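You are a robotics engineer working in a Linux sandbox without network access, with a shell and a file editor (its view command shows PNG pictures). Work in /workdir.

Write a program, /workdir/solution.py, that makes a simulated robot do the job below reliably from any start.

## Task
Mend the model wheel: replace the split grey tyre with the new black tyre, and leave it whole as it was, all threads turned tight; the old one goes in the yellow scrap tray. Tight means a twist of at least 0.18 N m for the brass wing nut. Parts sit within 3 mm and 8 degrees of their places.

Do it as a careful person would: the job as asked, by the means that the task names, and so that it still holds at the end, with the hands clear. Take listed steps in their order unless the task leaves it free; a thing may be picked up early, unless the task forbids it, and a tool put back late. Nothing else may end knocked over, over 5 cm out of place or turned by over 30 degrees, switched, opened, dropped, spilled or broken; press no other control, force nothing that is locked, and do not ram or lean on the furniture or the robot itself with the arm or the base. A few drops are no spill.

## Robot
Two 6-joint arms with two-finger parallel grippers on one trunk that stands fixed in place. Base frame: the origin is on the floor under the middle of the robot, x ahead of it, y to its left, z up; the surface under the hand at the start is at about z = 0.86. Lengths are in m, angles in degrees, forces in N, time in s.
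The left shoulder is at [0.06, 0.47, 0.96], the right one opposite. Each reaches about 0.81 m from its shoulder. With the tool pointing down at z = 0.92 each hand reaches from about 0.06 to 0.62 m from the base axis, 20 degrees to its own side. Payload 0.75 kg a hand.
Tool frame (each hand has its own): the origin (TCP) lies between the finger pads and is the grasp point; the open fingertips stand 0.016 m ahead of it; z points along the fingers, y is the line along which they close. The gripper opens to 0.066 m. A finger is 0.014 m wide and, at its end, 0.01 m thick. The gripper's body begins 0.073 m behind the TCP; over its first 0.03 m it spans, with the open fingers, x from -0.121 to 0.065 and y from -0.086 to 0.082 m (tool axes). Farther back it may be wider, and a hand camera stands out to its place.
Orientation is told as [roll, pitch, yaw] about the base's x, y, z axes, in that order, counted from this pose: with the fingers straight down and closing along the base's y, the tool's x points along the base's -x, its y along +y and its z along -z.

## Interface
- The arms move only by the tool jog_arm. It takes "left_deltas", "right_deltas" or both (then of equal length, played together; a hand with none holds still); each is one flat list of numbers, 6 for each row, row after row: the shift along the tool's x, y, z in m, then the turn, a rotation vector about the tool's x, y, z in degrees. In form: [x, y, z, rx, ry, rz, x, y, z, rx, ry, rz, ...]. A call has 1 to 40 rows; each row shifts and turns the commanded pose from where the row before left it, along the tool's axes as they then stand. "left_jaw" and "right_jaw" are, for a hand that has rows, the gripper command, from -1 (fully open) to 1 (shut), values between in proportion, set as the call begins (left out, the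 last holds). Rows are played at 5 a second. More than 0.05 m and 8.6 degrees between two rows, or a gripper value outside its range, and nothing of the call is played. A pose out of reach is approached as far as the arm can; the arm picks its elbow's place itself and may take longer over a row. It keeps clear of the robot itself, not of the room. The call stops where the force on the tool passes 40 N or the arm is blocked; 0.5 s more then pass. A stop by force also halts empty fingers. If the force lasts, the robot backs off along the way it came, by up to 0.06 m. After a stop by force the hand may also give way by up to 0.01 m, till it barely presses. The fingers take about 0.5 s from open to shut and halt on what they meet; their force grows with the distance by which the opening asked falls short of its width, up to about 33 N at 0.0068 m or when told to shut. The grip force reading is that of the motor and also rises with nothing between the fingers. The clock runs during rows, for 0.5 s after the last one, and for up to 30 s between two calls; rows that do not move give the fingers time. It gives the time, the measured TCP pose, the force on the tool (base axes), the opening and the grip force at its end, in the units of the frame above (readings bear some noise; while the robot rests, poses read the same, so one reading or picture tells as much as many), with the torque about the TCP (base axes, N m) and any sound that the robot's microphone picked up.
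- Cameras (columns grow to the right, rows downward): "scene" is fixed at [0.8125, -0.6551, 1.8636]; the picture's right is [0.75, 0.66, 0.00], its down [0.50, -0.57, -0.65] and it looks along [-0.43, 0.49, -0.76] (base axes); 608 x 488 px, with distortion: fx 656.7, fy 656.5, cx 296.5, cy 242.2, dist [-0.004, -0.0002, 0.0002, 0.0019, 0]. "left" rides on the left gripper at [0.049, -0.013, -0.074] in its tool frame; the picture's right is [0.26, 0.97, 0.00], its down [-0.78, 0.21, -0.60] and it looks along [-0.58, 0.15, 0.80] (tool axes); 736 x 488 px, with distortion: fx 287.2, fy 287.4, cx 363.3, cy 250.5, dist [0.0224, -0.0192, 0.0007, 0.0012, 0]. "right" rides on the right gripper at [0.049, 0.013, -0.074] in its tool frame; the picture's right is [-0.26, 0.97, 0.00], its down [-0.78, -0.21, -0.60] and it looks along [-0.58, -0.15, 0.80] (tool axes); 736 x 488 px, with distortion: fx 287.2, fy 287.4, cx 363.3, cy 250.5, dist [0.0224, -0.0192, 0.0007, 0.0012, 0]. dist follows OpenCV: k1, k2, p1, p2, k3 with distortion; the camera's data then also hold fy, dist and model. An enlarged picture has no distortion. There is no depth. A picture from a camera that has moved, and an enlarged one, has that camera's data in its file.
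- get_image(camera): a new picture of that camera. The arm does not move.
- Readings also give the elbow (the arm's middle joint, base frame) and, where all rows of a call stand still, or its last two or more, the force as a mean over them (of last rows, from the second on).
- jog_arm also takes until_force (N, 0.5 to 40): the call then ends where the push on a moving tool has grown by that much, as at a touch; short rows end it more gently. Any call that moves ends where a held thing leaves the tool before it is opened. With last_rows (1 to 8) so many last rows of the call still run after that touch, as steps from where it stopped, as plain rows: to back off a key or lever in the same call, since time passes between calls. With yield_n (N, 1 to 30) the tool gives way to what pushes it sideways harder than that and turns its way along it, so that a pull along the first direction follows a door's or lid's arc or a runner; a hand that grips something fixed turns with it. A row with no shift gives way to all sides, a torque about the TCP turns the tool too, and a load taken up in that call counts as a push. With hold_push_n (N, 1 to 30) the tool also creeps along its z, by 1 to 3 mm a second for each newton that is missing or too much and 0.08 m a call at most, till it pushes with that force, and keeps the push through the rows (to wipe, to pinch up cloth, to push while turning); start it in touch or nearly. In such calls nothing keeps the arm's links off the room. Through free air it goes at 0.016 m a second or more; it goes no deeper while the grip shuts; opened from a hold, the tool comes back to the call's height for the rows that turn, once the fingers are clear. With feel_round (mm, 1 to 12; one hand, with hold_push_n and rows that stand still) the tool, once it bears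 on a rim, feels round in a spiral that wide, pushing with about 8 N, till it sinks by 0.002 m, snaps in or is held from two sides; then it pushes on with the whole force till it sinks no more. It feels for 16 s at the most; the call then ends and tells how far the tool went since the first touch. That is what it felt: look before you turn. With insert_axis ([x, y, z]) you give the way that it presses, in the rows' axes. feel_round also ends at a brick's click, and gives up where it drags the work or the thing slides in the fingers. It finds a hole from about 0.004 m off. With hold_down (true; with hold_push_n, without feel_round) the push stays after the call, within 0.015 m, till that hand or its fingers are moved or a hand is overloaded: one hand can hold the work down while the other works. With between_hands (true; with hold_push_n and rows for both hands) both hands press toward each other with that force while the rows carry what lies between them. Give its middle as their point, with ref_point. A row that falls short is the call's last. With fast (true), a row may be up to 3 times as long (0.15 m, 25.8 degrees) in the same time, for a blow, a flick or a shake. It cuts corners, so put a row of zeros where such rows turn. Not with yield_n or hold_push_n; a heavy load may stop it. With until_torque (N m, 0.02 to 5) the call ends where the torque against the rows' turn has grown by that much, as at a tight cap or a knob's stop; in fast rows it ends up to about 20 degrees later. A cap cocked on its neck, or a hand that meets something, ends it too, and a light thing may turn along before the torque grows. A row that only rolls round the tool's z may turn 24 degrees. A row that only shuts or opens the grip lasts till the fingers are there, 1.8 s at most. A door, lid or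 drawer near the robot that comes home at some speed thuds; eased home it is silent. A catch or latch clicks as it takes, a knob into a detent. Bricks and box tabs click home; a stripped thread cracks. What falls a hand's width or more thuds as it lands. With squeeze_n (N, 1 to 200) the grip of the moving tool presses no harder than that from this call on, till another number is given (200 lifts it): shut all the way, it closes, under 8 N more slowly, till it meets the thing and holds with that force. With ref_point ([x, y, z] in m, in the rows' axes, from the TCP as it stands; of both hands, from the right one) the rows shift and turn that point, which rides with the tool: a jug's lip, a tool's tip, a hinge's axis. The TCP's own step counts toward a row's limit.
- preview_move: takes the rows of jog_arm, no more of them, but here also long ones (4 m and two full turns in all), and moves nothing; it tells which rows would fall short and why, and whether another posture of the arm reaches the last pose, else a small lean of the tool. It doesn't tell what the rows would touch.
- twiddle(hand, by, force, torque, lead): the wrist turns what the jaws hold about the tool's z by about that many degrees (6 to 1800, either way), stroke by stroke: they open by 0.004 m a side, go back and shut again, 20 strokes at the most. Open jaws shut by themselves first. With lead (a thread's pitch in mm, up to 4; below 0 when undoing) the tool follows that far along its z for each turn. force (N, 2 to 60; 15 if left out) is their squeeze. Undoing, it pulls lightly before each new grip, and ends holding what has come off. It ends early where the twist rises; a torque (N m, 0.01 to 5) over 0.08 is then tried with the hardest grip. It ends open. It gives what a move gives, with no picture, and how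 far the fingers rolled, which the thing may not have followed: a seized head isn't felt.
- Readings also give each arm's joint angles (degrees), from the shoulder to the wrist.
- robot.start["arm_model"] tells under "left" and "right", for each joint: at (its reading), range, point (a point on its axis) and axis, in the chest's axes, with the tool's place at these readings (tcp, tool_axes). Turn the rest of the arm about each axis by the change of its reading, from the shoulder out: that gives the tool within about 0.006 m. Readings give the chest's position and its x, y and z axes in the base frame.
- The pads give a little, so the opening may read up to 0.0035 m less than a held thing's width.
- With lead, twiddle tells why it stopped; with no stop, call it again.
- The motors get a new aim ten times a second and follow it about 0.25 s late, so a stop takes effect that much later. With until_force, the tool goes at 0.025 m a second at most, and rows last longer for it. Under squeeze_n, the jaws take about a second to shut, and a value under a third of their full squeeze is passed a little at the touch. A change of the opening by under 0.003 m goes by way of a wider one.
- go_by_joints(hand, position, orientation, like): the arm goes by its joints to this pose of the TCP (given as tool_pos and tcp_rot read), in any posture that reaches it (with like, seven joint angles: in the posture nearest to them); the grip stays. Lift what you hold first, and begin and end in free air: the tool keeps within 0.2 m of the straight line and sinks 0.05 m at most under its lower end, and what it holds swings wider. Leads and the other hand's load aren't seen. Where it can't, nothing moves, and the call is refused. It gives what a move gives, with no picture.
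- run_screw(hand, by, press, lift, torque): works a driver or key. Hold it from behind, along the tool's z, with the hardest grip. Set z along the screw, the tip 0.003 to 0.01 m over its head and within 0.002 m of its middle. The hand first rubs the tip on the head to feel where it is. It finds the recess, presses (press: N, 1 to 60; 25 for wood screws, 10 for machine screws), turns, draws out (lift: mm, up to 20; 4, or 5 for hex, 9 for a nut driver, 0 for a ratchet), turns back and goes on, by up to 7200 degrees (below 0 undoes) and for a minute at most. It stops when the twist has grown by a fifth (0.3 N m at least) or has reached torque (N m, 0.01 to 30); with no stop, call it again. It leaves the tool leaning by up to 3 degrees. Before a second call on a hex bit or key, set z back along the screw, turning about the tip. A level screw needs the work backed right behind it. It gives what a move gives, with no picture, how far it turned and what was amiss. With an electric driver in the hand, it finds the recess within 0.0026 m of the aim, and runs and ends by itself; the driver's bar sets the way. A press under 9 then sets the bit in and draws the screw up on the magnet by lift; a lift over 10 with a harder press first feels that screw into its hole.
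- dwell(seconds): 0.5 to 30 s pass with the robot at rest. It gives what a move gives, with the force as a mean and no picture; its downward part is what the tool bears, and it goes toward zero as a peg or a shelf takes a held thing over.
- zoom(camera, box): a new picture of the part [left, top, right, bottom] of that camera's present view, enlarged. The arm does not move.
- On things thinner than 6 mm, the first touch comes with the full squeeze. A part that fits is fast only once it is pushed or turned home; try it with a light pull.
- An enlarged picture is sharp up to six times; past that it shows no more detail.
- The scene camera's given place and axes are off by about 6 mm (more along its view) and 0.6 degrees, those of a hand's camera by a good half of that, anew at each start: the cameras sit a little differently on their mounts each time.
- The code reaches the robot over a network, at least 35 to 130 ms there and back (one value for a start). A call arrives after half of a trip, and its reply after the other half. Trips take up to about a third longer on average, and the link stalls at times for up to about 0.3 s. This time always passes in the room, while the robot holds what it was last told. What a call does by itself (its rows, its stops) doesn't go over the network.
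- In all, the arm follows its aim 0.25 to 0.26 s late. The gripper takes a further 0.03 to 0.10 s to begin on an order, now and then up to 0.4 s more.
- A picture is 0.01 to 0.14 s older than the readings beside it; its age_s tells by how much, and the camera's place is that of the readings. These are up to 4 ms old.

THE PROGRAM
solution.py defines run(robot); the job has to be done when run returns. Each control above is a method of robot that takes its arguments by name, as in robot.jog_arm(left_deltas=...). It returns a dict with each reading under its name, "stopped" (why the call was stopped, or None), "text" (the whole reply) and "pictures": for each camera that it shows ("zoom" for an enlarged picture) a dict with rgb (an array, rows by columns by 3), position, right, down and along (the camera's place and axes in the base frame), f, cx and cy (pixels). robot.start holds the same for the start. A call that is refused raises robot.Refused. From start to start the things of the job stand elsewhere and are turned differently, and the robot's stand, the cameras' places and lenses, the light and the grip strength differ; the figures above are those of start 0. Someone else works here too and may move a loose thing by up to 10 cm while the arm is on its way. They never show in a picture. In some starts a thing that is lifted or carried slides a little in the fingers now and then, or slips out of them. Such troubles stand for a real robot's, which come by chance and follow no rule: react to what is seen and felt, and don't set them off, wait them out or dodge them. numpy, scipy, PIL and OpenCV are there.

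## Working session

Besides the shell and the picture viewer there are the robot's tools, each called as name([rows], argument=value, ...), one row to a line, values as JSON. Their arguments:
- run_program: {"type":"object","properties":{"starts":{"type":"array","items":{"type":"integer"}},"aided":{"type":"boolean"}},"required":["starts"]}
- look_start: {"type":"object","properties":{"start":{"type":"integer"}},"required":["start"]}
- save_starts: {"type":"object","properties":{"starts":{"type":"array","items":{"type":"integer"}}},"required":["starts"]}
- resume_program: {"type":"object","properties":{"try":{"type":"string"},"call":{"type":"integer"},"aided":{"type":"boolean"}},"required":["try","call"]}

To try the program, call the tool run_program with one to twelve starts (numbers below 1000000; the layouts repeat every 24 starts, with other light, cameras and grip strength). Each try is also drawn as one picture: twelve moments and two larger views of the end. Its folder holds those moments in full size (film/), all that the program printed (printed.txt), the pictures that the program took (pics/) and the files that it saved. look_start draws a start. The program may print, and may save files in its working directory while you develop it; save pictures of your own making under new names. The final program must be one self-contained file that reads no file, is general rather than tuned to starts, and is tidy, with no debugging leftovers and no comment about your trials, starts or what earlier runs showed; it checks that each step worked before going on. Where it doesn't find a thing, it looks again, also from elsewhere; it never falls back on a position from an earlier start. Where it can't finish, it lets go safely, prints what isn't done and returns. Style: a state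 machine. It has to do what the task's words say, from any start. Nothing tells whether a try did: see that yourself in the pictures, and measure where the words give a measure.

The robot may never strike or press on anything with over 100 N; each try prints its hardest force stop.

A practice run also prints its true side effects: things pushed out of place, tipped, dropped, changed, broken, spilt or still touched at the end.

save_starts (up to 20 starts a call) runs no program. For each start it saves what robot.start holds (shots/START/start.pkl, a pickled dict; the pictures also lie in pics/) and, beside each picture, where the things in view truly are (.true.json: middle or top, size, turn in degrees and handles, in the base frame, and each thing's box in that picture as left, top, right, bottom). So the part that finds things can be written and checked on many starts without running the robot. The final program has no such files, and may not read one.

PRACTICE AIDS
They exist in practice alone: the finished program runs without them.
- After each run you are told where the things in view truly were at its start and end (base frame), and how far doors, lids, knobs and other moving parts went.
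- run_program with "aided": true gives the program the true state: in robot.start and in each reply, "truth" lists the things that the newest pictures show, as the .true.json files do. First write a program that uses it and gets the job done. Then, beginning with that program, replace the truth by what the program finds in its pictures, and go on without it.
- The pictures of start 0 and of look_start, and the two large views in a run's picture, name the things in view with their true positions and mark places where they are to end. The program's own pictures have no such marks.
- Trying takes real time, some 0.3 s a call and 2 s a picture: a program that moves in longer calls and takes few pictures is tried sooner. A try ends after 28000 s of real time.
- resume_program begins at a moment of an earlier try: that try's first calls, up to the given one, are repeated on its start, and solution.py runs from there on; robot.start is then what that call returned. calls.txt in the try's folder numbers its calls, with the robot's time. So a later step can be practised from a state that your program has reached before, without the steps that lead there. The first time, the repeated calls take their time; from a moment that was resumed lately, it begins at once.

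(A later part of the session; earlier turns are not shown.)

run_program(starts=[0,12,21,22,16,19], aided=true)

```text
start 0: the program ran to its end; ended at 1471 s after 874 calls; force stops 0; side effects: none; picture: runs/031_start0/film.png
truly, at the start (base frame, m): new black tyre middle [0.509, -0.176, 0.872], turned 136.0 degrees; red bead ring middle [0.4, -0.17, 0.922], turned -90.0 degrees; brass wing nut middle [0.4, -0.17, 0.935], turned -90.0 degrees; split grey tyre middle [0.4, -0.17, 0.906], turned -90.0 degrees; yellow scrap tray top [0.395, 0.01, 0.864], turned -81.0 degrees; yellow scrap tray middle [0.395, 0.01, 0.872], turned -81.0 degrees; failed grey print with shifted layers middle [0.556, -0.269, 0.867], turned 164.0 degrees; right catch of the spare battery middle [0.597, -0.15, 0.919], slid to -0.0 (shut 0.0, open 0.003); battery charger plug middle [0.65, 0.048, 0.96], turned 0.0 degrees; spare drill battery middle [0.63, -0.15, 0.918], turned 0.0 degrees; battery charger middle [0.63, -0.17, 0.884], turned 0.0 degrees; battery charger cord middle [0.625, -0.01, 0.874]; left catch of the spare battery middle [0.664, -0.15, 0.919], slid to -0.0 (shut 0.0, open 0.003); wooden backing block middle [0.65, -0.39, 0.879], turned 94.0 degrees
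truly, at the end (base frame, m): new black tyre middle [0.509, -0.176, 0.872], turned 136.0 degrees; red bead ring middle [0.4, -0.169, 0.922], turned -54.0 degrees; brass wing nut middle [0.39, -0.24, 0.866], turned -124.0 degrees; split grey tyre middle [0.4, -0.169, 0.906], turned -55.0 degrees; yellow scrap tray top [0.395, 0.01, 0.864], turned -81.0 degrees; silver wheel rim middle [0.4, -0.17, 0.911], turned -56.0 degrees; failed grey print with shifted layers middle [0.556, -0.269, 0.867], turned 164.0 degrees; wooden backing block middle [0.65, -0.39, 0.879], turned 94.0 degrees; white USB test lamp middle [0.597, -0.619, 0.864], turned 105.0 degrees
truly, parts that move: right catch of the spare battery slides from 0 (shut) to 3 (open) mm: -0 at the start, -0 to -0 on the way, -0 at the end; left catch of the spare battery slides from 0 (shut) to 3 (open) mm: -0 at the start, -0 to -0 on the way, -0 at the end
Mishap: forced drop of wing nut
Mishap: the wing nut is not to be found
Mishap: the wing nut is not to be found
Mishap: the wing nut is not to be found
Mishap: the wing nut is not to be found
Mishap: the wing nut is not to be found
Mishap: the wing nut is not to be found
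Mishap: the wing nut is not to be found
Mishap: the wing nut is not to be found
Mishap: the wing nut is not to be found
Mishap: the wing nut is not to be found
Mishap: the wing nut is not to be found
Mishap: the wing nut is not to be found
Not done: "undo nut" and the steps after it; the wing nut is not to be found

start 12: the program ran to its end; ended at 828 s after 733 calls; force stops 0; side effects: none; picture: runs/031_start12/film.png
truly, at the start (base frame, m): new black tyre middle [0.449, 0.06, 0.872], turned 147.0 degrees; red bead ring middle [0.45, 0.13, 0.922], turned -90.0 degrees; brass wing nut middle [0.45, 0.13, 0.935], turned -90.0 degrees; split grey tyre middle [0.45, 0.13, 0.906], turned -90.0 degrees; yellow scrap tray top [0.467, 0.291, 0.864], turned -116.0 degrees; yellow scrap tray middle [0.467, 0.291, 0.872], turned -116.0 degrees; battery charger plug middle [0.7, 0.348, 0.96], turned 0.0 degrees; battery charger cord middle [0.675, 0.29, 0.874]; spare drill battery middle [0.68, 0.15, 0.918], turned 0.0 degrees; left catch of the spare battery middle [0.714, 0.15, 0.919], slid to -0.0 (shut 0.0, open 0.003); battery charger middle [0.68, 0.13, 0.884], turned 0.0 degrees
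truly, at the end (base frame, m): new black tyre middle [0.45, 0.13, 0.906], turned -178.0 degrees; red bead ring middle [0.388, 0.023, 0.881], turned 81.0 degrees; brass wing nut middle [0.402, 0.174, 0.868], turned 2.0 degrees; split grey tyre middle [0.466, 0.293, 0.876], turned -35.0 degrees; yellow scrap tray top [0.467, 0.291, 0.864], turned -116.0 degrees; yellow scrap tray middle [0.467, 0.291, 0.872], turned -116.0 degrees; silver wheel rim middle [0.45, 0.13, 0.911], turned -60.0 degrees; battery charger plug middle [0.7, 0.348, 0.96], turned 0.0 degrees; white USB test lamp middle [0.647, -0.319, 0.864], turned 105.0 degrees
truly, parts that move: left catch of the spare battery slides from 0 (shut) to 3 (open) mm: -0 at the start, -0 to -0 on the way, -0 at the end; right catch of the spare battery slides from 0 (shut) to 3 (open) mm: -0 at the start, -0 to -0 on the way, -0 at the end
Mishap: forced drop of wing nut
Mishap: forced drop of bead ring
Mishap: forced drop of black tyre
Mishap: the bead ring is not as it should be
Mishap: the bead ring is not as it should be
Mishap: the bead ring is not as it should be
Mishap: the bead ring is not as it should be
Mishap: the bead ring is not as it should be
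Mishap: the bead ring is not as it should be
Mishap: the bead ring is not as it should be
Mishap: the bead ring is not as it should be
Mishap: the bead ring is not as it should be
Mishap: the bead ring is not as it should be
Not done: "fit ring" and the steps after it; the bead ring is not as it should be

start 21: the program ran to its end; ended at 1065 s after 929 calls; force stops 0; side effects: none; picture: runs/031_start21/film.png
truly, at the start (base frame, m): new black tyre middle [0.322, 0.032, 0.872], turned -43.0 degrees; red bead ring middle [0.4, 0.03, 0.922], turned -90.0 degrees; brass wing nut middle [0.4, 0.03, 0.935], turned -90.0 degrees; split grey tyre middle [0.4, 0.03, 0.906], turned -90.0 degrees; yellow scrap tray top [0.407, 0.186, 0.864], turned -125.0 degrees; yellow scrap tray middle [0.407, 0.186, 0.872], turned -125.0 degrees; battery charger plug middle [0.65, 0.248, 0.96], turned 0.0 degrees; failed grey print with shifted layers middle [0.556, -0.069, 0.867], turned 164.0 degrees; battery charger cord middle [0.625, 0.19, 0.874]; right catch of the spare battery middle [0.596, 0.05, 0.919], slid to -0.0 (shut 0.0, open 0.003); spare drill battery middle [0.63, 0.05, 0.918], turned 0.0 degrees; battery charger middle [0.63, 0.03, 0.884], turned 0.0 degrees
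truly, at the end (base frame, m): new black tyre middle [0.4, 0.03, 0.906], turned -101.0 degrees; red bead ring middle [0.4, 0.031, 0.922], turned -127.0 degrees; brass wing nut middle [0.4, 0.03, 0.934], turned 43.0 degrees; split grey tyre middle [0.405, 0.188, 0.876], turned -100.0 degrees; yellow scrap tray top [0.407, 0.186, 0.864], turned -125.0 degrees; yellow scrap tray middle [0.407, 0.186, 0.872], turned -125.0 degrees; white USB test lamp middle [0.597, -0.419, 0.864], turned 105.0 degrees; battery charger plug middle [0.65, 0.248, 0.96], turned 0.0 degrees
truly, parts that move: right catch of the spare battery slides from 0 (shut) to 3 (open) mm: -0 at the start, -0 to -0 on the way, -0 at the end
Mishap: forced drop of wing nut
Mishap: forced drop of bead ring
Mishap: the wing nut is not as it should be
Mishap: forced drop of wing nut
Done: the new tyre is on, the wing nut is tight and the old tyre is in the tray.

start 22: the program ran to its end; ended at 1078 s after 914 calls; force stops 0; side effects: none; picture: runs/031_start22/film.png
truly, at the start (base frame, m): new black tyre middle [0.472, -0.194, 0.872], turned 162.0 degrees; red bead ring middle [0.4, -0.07, 0.922], turned -90.0 degrees; brass wing nut middle [0.4, -0.07, 0.935], turned -90.0 degrees; split grey tyre middle [0.4, -0.07, 0.906], turned -90.0 degrees; yellow scrap tray top [0.479, 0.095, 0.864], turned -56.0 degrees; yellow scrap tray middle [0.479, 0.095, 0.872], turned -56.0 degrees; failed grey print with shifted layers middle [0.556, -0.169, 0.867], turned 164.0 degrees; right catch of the spare battery middle [0.596, -0.05, 0.919], slid to -0.0 (shut 0.0, open 0.003); battery charger plug middle [0.65, 0.148, 0.96], turned 0.0 degrees; spare drill battery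 middle [0.63, -0.05, 0.918], turned 0.0 degrees; battery charger cord middle [0.625, 0.09, 0.874]; battery charger middle [0.63, -0.07, 0.884], turned 0.0 degrees; wooden backing block middle [0.65, -0.29, 0.879], turned 94.0 degrees
truly, at the end (base frame, m): new black tyre middle [0.4, -0.07, 0.906], turned 175.0 degrees; red bead ring middle [0.4, -0.07, 0.922], turned 34.0 degrees; brass wing nut middle [0.4, -0.07, 0.934], turned 143.0 degrees; split grey tyre middle [0.48, 0.094, 0.876], turned -24.0 degrees; yellow scrap tray top [0.479, 0.095, 0.864], turned -56.0 degrees; white USB test lamp middle [0.597, -0.519, 0.864], turned 105.0 degrees; failed grey print with shifted layers middle [0.556, -0.169, 0.867], turned 164.0 degrees; wooden backing block middle [0.65, -0.29, 0.879], turned 94.0 degrees; yellow scrap tray middle [0.479, 0.095, 0.872], turned -56.0 degrees
truly, parts that move: right catch of the spare battery slides from 0 (shut) to 3 (open) mm: -0 at the start, -0 to -0 on the way, -0 at the end
Mishap: forced drop of wing nut
Mishap: stopped in row 9 (right hand): the held thing left the tool; the commanded pose is now the measured one
Mishap: forced drop of grey tyre
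Done: the new tyre is on, the wing nut is tight and the old tyre is in the tray.

start 16: the program crashed; ended at 661 s after 619 calls; force stops 0; side effects: none; picture: runs/031_start16/film.png
truly, at the start (base frame, m): new black tyre middle [0.485, -0.014, 0.872], turned -83.0 degrees; red bead ring middle [0.4, 0.03, 0.922], turned -90.0 degrees; brass wing nut middle [0.4, 0.03, 0.935], turned -90.0 degrees; split grey tyre middle [0.4, 0.03, 0.906], turned -90.0 degrees; yellow scrap tray top [0.387, 0.191, 0.864], turned -66.0 degrees; yellow scrap tray middle [0.387, 0.191, 0.872], turned -66.0 degrees; failed grey print with shifted layers middle [0.556, -0.069, 0.867], turned 164.0 degrees; right catch of the spare battery middle [0.596, 0.05, 0.919], slid to -0.0 (shut 0.0, open 0.003); spare drill battery middle [0.63, 0.05, 0.918], turned 0.0 degrees; battery charger middle [0.63, 0.03, 0.884], turned 0.0 degrees; battery charger plug middle [0.65, 0.248, 0.96], turned 0.0 degrees; battery charger cord middle [0.625, 0.19, 0.874]; left catch of the spare battery middle [0.664, 0.05, 0.919], slid to -0.0 (shut 0.0, open 0.003)
truly, at the end (base frame, m): new black tyre middle [0.401, 0.03, 0.906], turned -81.0 degrees; red bead ring middle [0.4, 0.03, 0.922], turned -75.0 degrees; brass wing nut middle [0.367, 0.049, 0.874], turned -146.0 degrees; split grey tyre middle [0.39, 0.194, 0.876], turned -38.0 degrees; yellow scrap tray top [0.387, 0.191, 0.864], turned -66.0 degrees; silver wheel rim middle [0.4, 0.03, 0.911], turned -59.0 degrees; yellow scrap tray middle [0.387, 0.191, 0.872], turned -66.0 degrees; right catch of the spare battery middle [0.596, 0.05, 0.919], slid to -0.0 (shut 0.0, open 0.003); failed grey print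 with shifted layers middle [0.556, -0.069, 0.867], turned 164.0 degrees; spare drill battery middle [0.63, 0.05, 0.918], turned 0.0 degrees; battery charger middle [0.63, 0.03, 0.884], turned 0.0 degrees; left catch of the spare battery middle [0.664, 0.05, 0.919], slid to -0.0 (shut 0.0, open 0.003); battery charger cord middle [0.625, 0.19, 0.874]; battery charger plug middle [0.65, 0.248, 0.96], turned 0.0 degrees; wooden backing block middle [0.65, -0.19, 0.879], turned 94.0 degrees; white USB test lamp middle [0.597, -0.419, 0.864], turned 105.0 degrees
truly, parts that move: right catch of the spare battery slides from 0 (shut) to 3 (open) mm: -0 at the start, -0 to -0 on the way, -0 at the end; left catch of the spare battery slides from 0 (shut) to 3 (open) mm: -0 at the start, -0 to -0 on the way, -0 at the end
Mishap: forced drop of grey tyre
Mishap: forced drop of wing nut
Traceback (most recent call last):
  File "solution.py", line 1365, in run
    state = state()
  File "solution.py", line 1280, in start_nut
    arm = self.fetch(self.nut, [self.main], 6)
  File "solution.py", line 1086, in fetch
    arm, square = self.take(part, takers)
                  ~~~~~~~~~^^^^^^^^^^^^^^
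  File "solution.py", line 980, in take
    arm, grasp = self.best_grasp(part, ground, {arm: 0 if arm in takers else 30 if arm in self.calibrated else 55 for arm in arms})
                 ~~~~~~~~~~~~~~~^^^^^^^^^^^^^^^^^^^^^^^^^^^^^^^^^^^^^^^^^^^^^^^^^^^^^^^^^^^^^^^^^^^^^^^^^^^^^^^^^^^^^^^^^^^^^^^^^^^
  File "solution.py", line 953, in best_grasp
    for grasp, cost in part.grasps(loose) for arm in costs
                       ~~~~~~~~~~~^^^^^^^
  File "solution.py", line 730, in grasps
    floors = [max(TABLE, points[:, 2].min())] + [PLATE] * (loose and points[:, 2].min() < PLATE < points[:, 2].max() - 0.004)
                                                ~~~~~~~~^~~~~~~~~~~~~~~~~~~~~~~~~~~~~~~~~~~~~~~~~~~~~~~~~~~~~~~~~~~~~~~~~~~~~
TypeError: can't multiply sequence by non-int of type 'numpy.bool'

start 19: the program crashed; ended at 810 s after 693 calls; force stops 0; side effects: none; picture: runs/031_start19/film.png
truly, at the start (base frame, m): new black tyre middle [0.463, -0.184, 0.872], turned -45.0 degrees; red bead ring middle [0.4, 0.03, 0.922], turned -90.0 degrees; brass wing nut middle [0.4, 0.03, 0.935], turned -90.0 degrees; split grey tyre middle [0.4, 0.03, 0.906], turned -90.0 degrees; yellow scrap tray top [0.461, 0.157, 0.864], turned -113.0 degrees; yellow scrap tray middle [0.461, 0.157, 0.872], turned -113.0 degrees; failed grey print with shifted layers middle [0.556, -0.069, 0.867], turned 164.0 degrees; right catch of the spare battery middle [0.596, 0.05, 0.919], slid to -0.0 (shut 0.0, open 0.003); spare drill battery middle [0.63, 0.05, 0.918], turned 0.0 degrees; battery charger plug middle [0.65, 0.248, 0.96], turned 0.0 degrees; battery charger middle [0.63, 0.03, 0.884], turned 0.0 degrees; battery charger cord middle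 [0.625, 0.19, 0.874]; left catch of the spare battery middle [0.664, 0.05, 0.919], slid to -0.0 (shut 0.0, open 0.003)
truly, at the end (base frame, m): new black tyre middle [0.4, 0.031, 0.906], turned 144.0 degrees; red bead ring middle [0.4, 0.031, 0.922], turned -151.0 degrees; brass wing nut middle [0.349, 0.053, 0.867], turned -148.0 degrees; split grey tyre middle [0.462, 0.16, 0.876], turned -47.0 degrees; yellow scrap tray top [0.461, 0.157, 0.864], turned -113.0 degrees; silver wheel rim middle [0.4, 0.03, 0.911], turned -60.0 degrees; yellow scrap tray middle [0.461, 0.157, 0.872], turned -113.0 degrees; right catch of the spare battery middle [0.596, 0.05, 0.919], slid to -0.0 (shut 0.0, open 0.003); failed grey print with shifted layers middle [0.556, -0.069, 0.867], turned 164.0 degrees; spare drill battery middle [0.63, 0.05, 0.918], turned 0.0 degrees; battery charger middle [0.63, 0.03, 0.884], turned 0.0 degrees; left catch of the spare battery middle [0.664, 0.05, 0.919], slid to -0.0 (shut 0.0, open 0.003); battery charger cord middle [0.625, 0.19, 0.874]; battery charger plug middle [0.65, 0.248, 0.96], turned 0.0 degrees; wooden backing block middle [0.65, -0.19, 0.879], turned 94.0 degrees; white USB test lamp middle [0.597, -0.419, 0.864], turned 105.0 degrees
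truly, parts that move: right catch of the spare battery slides from 0 (shut) to 3 (open) mm: -0 at the start, -0 to -0 on the way, -0 at the end; left catch of the spare battery slides from 0 (shut) to 3 (open) mm: -0 at the start, -0 to -0 on the way, -0 at the end
Mishap: forced drop of wing nut
Mishap: forced drop of bead ring
Mishap: stopped in row 2 (left hand): the held thing left the tool; the commanded pose is now the measured one
Traceback (most recent call last):
  File "solution.py", line 1365, in run
    state = state()
  File "solution.py", line 1280, in start_nut
    arm = self.fetch(self.nut, [self.main], 6)
  File "solution.py", line 1086, in fetch
    arm, square = self.take(part, takers)
                  ~~~~~~~~~^^^^^^^^^^^^^^
  File "solution.py", line 980, in take
    arm, grasp = self.best_grasp(part, ground, {arm: 0 if arm in takers else 30 if arm in self.calibrated else 55 for arm in arms})
                 ~~~~~~~~~~~~~~~^^^^^^^^^^^^^^^^^^^^^^^^^^^^^^^^^^^^^^^^^^^^^^^^^^^^^^^^^^^^^^^^^^^^^^^^^^^^^^^^^^^^^^^^^^^^^^^^^^^
  File "solution.py", line 953, in best_grasp
    for grasp, cost in part.grasps(loose) for arm in costs
                       ~~~~~~~~~~~^^^^^^^
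  File "solution.py", line 730, in grasps
    floors = [max(TABLE, points[:, 2].min())] + [PLATE] * (loose and points[:, 2].min() < PLATE < points[:, 2].max() - 0.004)
                                                ~~~~~~~~^~~~~~~~~~~~~~~~~~~~~~~~~~~~~~~~~~~~~~~~~~~~~~~~~~~~~~~~~~~~~~~~~~~~~
TypeError: can't multiply sequence by non-int of type 'numpy.bool'
```

```bash
cd /workdir && ls && wc -l src/*.py && cat build.py && cat src/a_core.py
```

```text
__pycache__
base.py
body.py
build.py
dev.py
ds.py
e1.py
ed.py
lg.sh
lib.py
log.txt
pics
runs
sh.py
shots
show.py
solution.py
src
start0
t1.py
t10.py
t11.py
t12.py
t13.py
t14.py
t15.py
t16.py
t17.py
t18.py
t19.py
t2.py
t20.py
t21.py
t22.py
t23.py
t24.py
t25.py
t26.py
t3.py
t4.py
t5.py
t6.py
t7.py
t8.py
t9.py
tmp
vis.py
  297 src/a_core.py
  365 src/b_vision.py
  721 src/c_job.py
   22 src/x_drop.py
   75 src/x_explore.py
   14 src/x_hand.py
   70 src/z_debug.py
 1564 total
import sys
parts=[open(f'src/{n}.py').read() for n in ('a_core','b_vision','c_job')]
text=''.join(parts)
if len(sys.argv)>1 and sys.argv[1]=='final':
    text=''.join(l for l in text.splitlines(True) if not l.rstrip().endswith('#D'))
else:
    text+=open('src/z_debug.py').read()+''.join(open(f).read() for f in sys.argv[1:])
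compile(text,'solution.py','exec'); open('solution.py','w').write(text)
from collections import namedtuple
from functools import cached_property
from itertools import product

import cv2
import numpy as np
from scipy.spatial import ConvexHull
from scipy.spatial.transform import Rotation

TABLE = 0.86
PLATE = 0.868
UP = np.array([0.0, 0.0, 1.0])
FINGERS_DOWN = np.diag([-1.0, 1.0, -1.0])
STILL = [0.0] * 6


class Failed(Exception):
    """A step that cannot be finished."""


class Mishap(Failed):
    """A step that went amiss and can be tried again after a new look."""


def turn(rotvec):
    return Rotation.from_rotvec(rotvec).as_matrix()


def rotvec_of(matrix):
    return Rotation.from_matrix(matrix).as_rotvec()


def angle_between(a, b):
    return np.degrees(np.arccos(np.clip(np.dot(a, b), -1, 1)))


def spin(degrees):
    return turn(UP * np.radians(degrees))


def wrap(degrees, period=360.0):
    return (degrees + period / 2) % period - period / 2


def bearing(vector):
    return np.degrees(np.arctan2(vector[1], vector[0]))


def along(degrees):
    return np.array([np.cos(np.radians(degrees)), np.sin(np.radians(degrees)), 0.0])


def at(place, z):
    return np.array([place[0], place[1], z])


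def apart(a, b):
    return float(np.hypot(a[0] - b[0], a[1] - b[1]))


def yaw_of(axes):
    return bearing(spin(-90) @ axes[:, 1])


def pointing_down(yaw, lean=0.0):
    """Tool axes with the fingers down, or leaning out by some degrees toward the yaw."""
    return spin(yaw) @ turn([0.0, -np.radians(lean), 0.0]) @ FINGERS_DOWN


def righting(axis):
    """The least turn that stands this axis upright."""
    return Rotation.align_vectors([UP], [axis])[0].as_matrix()


def ball(centre, radius):
    ways = np.array([way for way in np.ndindex(3, 3, 3) if way != (1, 1, 1)]) - 1
    return centre + radius * ways / np.linalg.norm(ways, axis=1)[:, None]


def white_of(rgb):
    """The colour of the palest part of a picture, which is the table's; the cast is taken from where it isn't burnt out."""
    pale = rgb.min(axis=2)
    level, cast = (np.median(rgb[p >= np.percentile(p, share)], axis=0) + 2.0
                   for p, share in ((pale, 85), (pale * (rgb.max(axis=2) < 250), 92)))
    return cast * level[1] / cast[1]


class Reading:
    """What the motors tell of one arm at one moment."""

    def __init__(self, reply, side):
        self.place = np.array(reply[side + '_tool_pos'])
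        self.axes = Rotation.from_euler('xyz', reply[side + '_tcp_rot'], degrees=True).as_matrix() @ FINGERS_DOWN
        self.joints = np.radians(reply[side + '_joint angles'])[Arm.JOINTS]
        self.gap = reply[side + '_finger_gap']
        self.force = np.array(reply[side + '_ft_force'])
        self.torque = np.array(reply[side + '_torque'])


class Link:
    """The line to the robot; it keeps the newest readings."""

    def __init__(self, robot):
        self.robot = robot
        self.reply = robot.start

    def call(self, control, **arguments):
        reply = getattr(self.robot, control)(**arguments)
        if 'left_tool_pos' in reply:
            self.reply = reply
        return reply


class Arm:
    JOINTS = [0, 1, 3, 4, 5, 6]
    HAND_LENGTH = 0.2
    STRETCH = 0.594
    TOUCH = 6.5

    def __init__(self, link, side, start):
        self.link, self.side = link, side
        self.outward = 1.0 if side == 'left' else -1.0
        model = start['arm_model'][side]
        chest, chest_axes = np.array(start['chest position']), np.array(start['chest axes']).T
        self.rest = np.radians(model['at'])[self.JOINTS]
        self.pivots = np.array(model['point'])[self.JOINTS] @ chest_axes.T + chest
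        self.hinges = np.array(model['axis'])[self.JOINTS] @ chest_axes.T
        self.hinges /= np.linalg.norm(self.hinges, axis=1)[:, None]
        self.rest_place = chest_axes @ model['tcp'] + chest
        self.shoulder = self.pivots[1]
        self.error = np.zeros(15)
        now, picture = Reading(start, side), start['pictures'][side]
        self.lens_place = now.axes.T @ (picture['position'] - now.place)
        self.lens_axes = now.axes.T @ np.c_[picture['right'], picture['down'], picture['along']]
        self.white = white_of(picture['rgb'])
        self.lens = picture['f'], picture['cx'], picture['cy'], picture['rgb'].shape[1], picture['rgb'].shape[0]

    def now(self):
        return Reading(self.link.reply, self.side)

    def chain(self, joints):
        """Tool place, tool turn since the start, and Jacobian of the place."""
        axes, shift, hinges, pivots = np.eye(3), np.zeros(3), [], []
        for hinge, pivot, angle in zip(self.hinges, self.pivots, joints - self.rest):
            hinges.append(axes @ hinge)
            pivots.append(axes @ pivot + shift)
            step = turn(hinge * angle)
            shift = shift + axes @ (pivot - step @ pivot)
            axes = axes @ step
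        place = axes @ self.rest_place + shift
        return place, axes, np.cross(hinges, place - np.array(pivots)).T

    def pose(self, reading=None, error=None):
        """The tool's true pose: the reading with the joint offsets and the base shift put right."""
        reading = reading or self.now()
        error = self.error if error is None else error
        read_place, read_axes, _ = self.chain(reading.joints)
        true_place, true_axes, _ = self.chain(reading.joints + error[:6])
        return reading.place + true_place - read_place + error[6:9], true_axes @ read_axes.T @ reading.axes

    def azimuth(self, place):
        return bearing(place - self.shoulder)

    def slack(self, place, axes):
        """How much of the arm's stretch is left over at this pose."""
        return self.STRETCH - np.linalg.norm(place - self.error[6:9] - self.HAND_LENGTH * axes[:, 2] - self.shoulder, axis=-1)

    def swung(self, place, axes, degrees):
        """These axes with the fingers swung away from the shoulder."""
        return turn(-along(self.azimuth(place) + 90) * np.radians(degrees)) @ axes

    def swing_for(self, place, axes):
        """The least outward swing of the fingers with which the arm reaches this place."""
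        return next((swing for swing in range(0, 60, 2) if self.slack(place, self.swung(place, axes, swing)) > 0), 60)

    def reachable(self, place, axes):
        return place, self.swung(place, axes, self.swing_for(place, axes))

    def above(self, place, axes, height):
        """The pose from which the shoulder alone lets the tool down into this one."""
        return place + height * UP, self.swung(place, axes, np.degrees(height / apart(place, self.shoulder)))

    def rows_to(self, place, axes, step=0.03):
        start, start_axes = self.pose()
        skew = self.now().axes @ start_axes.T
        yaws = [self.azimuth(p) + wrap(yaw_of(a) - self.azimuth(p)) for p, a in ((start, start_axes), (place, axes))]
        if abs(wrap(yaws[1] - yaws[0])) < 10:
            yaws[1] = yaws[0] + wrap(yaws[1] - yaws[0])
        leans = [rotvec_of(a @ pointing_down(y).T) for a, y in zip((start_axes, axes), yaws)]
        swing = abs(yaws[1] - yaws[0]) + np.degrees(np.linalg.norm(leans[1] - leans[0]))
        count = max(1, int(np.ceil(np.linalg.norm(place - start) / step)), int(np.ceil(swing / 8.2)))
        rows, before = [], start_axes
        for share in np.arange(1, count + 1) / count:
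            after = turn(leans[0] + share * (leans[1] - leans[0])) @ pointing_down(yaws[0] + share * (yaws[1] - yaws[0]))
            rows += [*(skew @ before).T @ (place - start) / count, *np.degrees(rotvec_of(before.T @ after))]
            before = after
        return rows

    def jog(self, rows, jaw=None, **options):
        if jaw is not None:
            options[self.side + '_jaw'] = float(jaw)
        for first in range(0, len(rows), 240):
            reply = self.link.call('jog_arm', **{self.side + '_deltas': [float(v) for v in rows[first:first + 240]]}, **options)
            trace(self, rows[first:first + 240], reply)  #D
            if reply['stopped'] and 'until_torque' not in options:
                raise Mishap(reply['stopped'])
        return reply

    def move(self, place, axes, step=0.03, **options):
        return self.jog(self.rows_to(place, axes, step), **options)

    def roll_angle(self):
        place, axes = self.pose()
        return wrap(yaw_of(axes) - self.azimuth(place))

    def roll_to(self, angle, step=20.0, **options):
        """Roll the hand alone; the angle is its yaw as seen from the shoulder."""
        degrees = self.roll_angle() - angle
        count = int(abs(degrees) / step) + 1
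        return self.jog([0, 0, 0, 0, 0, degrees / count] * count, **options)

    def open_to(self, gap, wait=3):
        return self.jog(STILL * wait, jaw=np.clip(1 - gap / 0.033, -1, 1))

    def nudge(self, shift):
        """A small shift by waist, shoulder and wrist pitch alone, so that the other joints stay put."""
        now = self.now()
        before, before_axes, jacobian = self.chain(now.joints)
        change = np.zeros(6)
        change[[0, 1, 4]] = np.linalg.solve(jacobian[:, [0, 1, 4]], shift)
        after, after_axes, _ = self.chain(now.joints + change)
        return self.jog([*now.axes.T @ (after - before), *np.degrees(now.axes.T @ rotvec_of(after_axes @ before_axes.T))])

    def miss(self, goal, point=np.zeros(3)):
        """The way from a point of the tool to the goal."""
        place, axes = self.pose()
        return goal - place - axes @ point

    def sideways(self, miss, slack=0.0003):
        """The share of a level miss that is worth putting right now."""
        azimuth = self.azimuth(self.pose()[0])
        ways = np.array([along(azimuth), along(azimuth + 90)])
        return np.clip(0.7 * (ways @ miss) * (np.abs(ways @ miss) > slack), -0.005, 0.005) @ ways

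    def centre(self, goal, slack, point=np.zeros(3)):
        """Bring a point of the tool over the goal."""
        for _ in range(8):
            miss = self.miss(goal, point)
            if np.hypot(*miss[:2]) < slack:
                break
            self.nudge(self.sideways(miss, slack / 2))

    def approach(self, place, axes, height):
        """Come to rest about this far over a pose, ready to creep down into it."""
        for _ in range(5):
            here, here_axes = self.pose()
            wanted = self.reachable(*self.above(place, axes, here[2] - place[2]))[1]
            twist = np.degrees(np.linalg.norm(rotvec_of(wanted @ here_axes.T)))
            if apart(here, place) < 0.003 and abs(here[2] - place[2] - height) < 0.008 and twist < 1.3:
                break
            self.move(*self.reachable(*self.above(place, axes, height)), step=0.015)

    def creep(self, goal, point=np.zeros(3), slack=0.0012, step=0.0025, ease=0.004):
        """Take a point of the tool straight up or down to the goal, against the joints' friction, or till it meets something.

        The last nudge takes the push out of the shoulder again, and by ease more, so that the hand stays put.
        """
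        miss = self.miss(goal, point)
        sense, pending, waits = np.sign(miss[2]), 0.0, 0
        while miss[2] * sense > 0.0007 and pending < 0.04:
            waits = waits + 1 if np.hypot(*miss[:2]) > slack and waits < 3 else 0
            stride = 0.0 if waits else step
            self.nudge(self.sideways(miss, slack / 4) + UP * sense * stride)
            before, miss = miss, self.miss(goal, point)
            pending = 0.0 if (before[2] - miss[2]) * sense > 0.0007 else pending + stride
            if sense < 0 and pending and self.now().force[2] > self.TOUCH:
                break
        if ease:
            self.nudge(-UP * sense * (min(pending, 0.008) + ease))
        return abs(miss[2]) if miss[2] * sense > 0 else 0.0

    def box_round(self, points):
        """The part of the hand camera's view that holds these points."""
        f, cx, cy, width, height = self.lens
        place, axes = self.pose()
        seen = ((points - place) @ axes - self.lens_place - self.error[9:12]) @ self.lens_axes
        pixels = [cx, cy] + f * seen[:, :2] / np.maximum(seen[:, 2:], 0.02)
        size = np.array([width, height])
        half = size / 2 * np.clip((np.ptp(pixels, axis=0) / size).max(), 1 / 6, 1)
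        middle = np.clip((pixels.min(axis=0) + pixels.max(axis=0)) / 2, half, size - half)
        return np.r_[middle - half, middle + half]

    def look(self, box=None):
        """A picture from the hand at rest: of a box, or of the whole view."""
        self.jog(STILL * 2)
        box = [0, 0, *self.lens[3:]] if box is None else box
        return View(self.link.call('zoom', camera=self.side, box=[int(round(v)) for v in box])['pictures']['zoom'], self.white, self)
```

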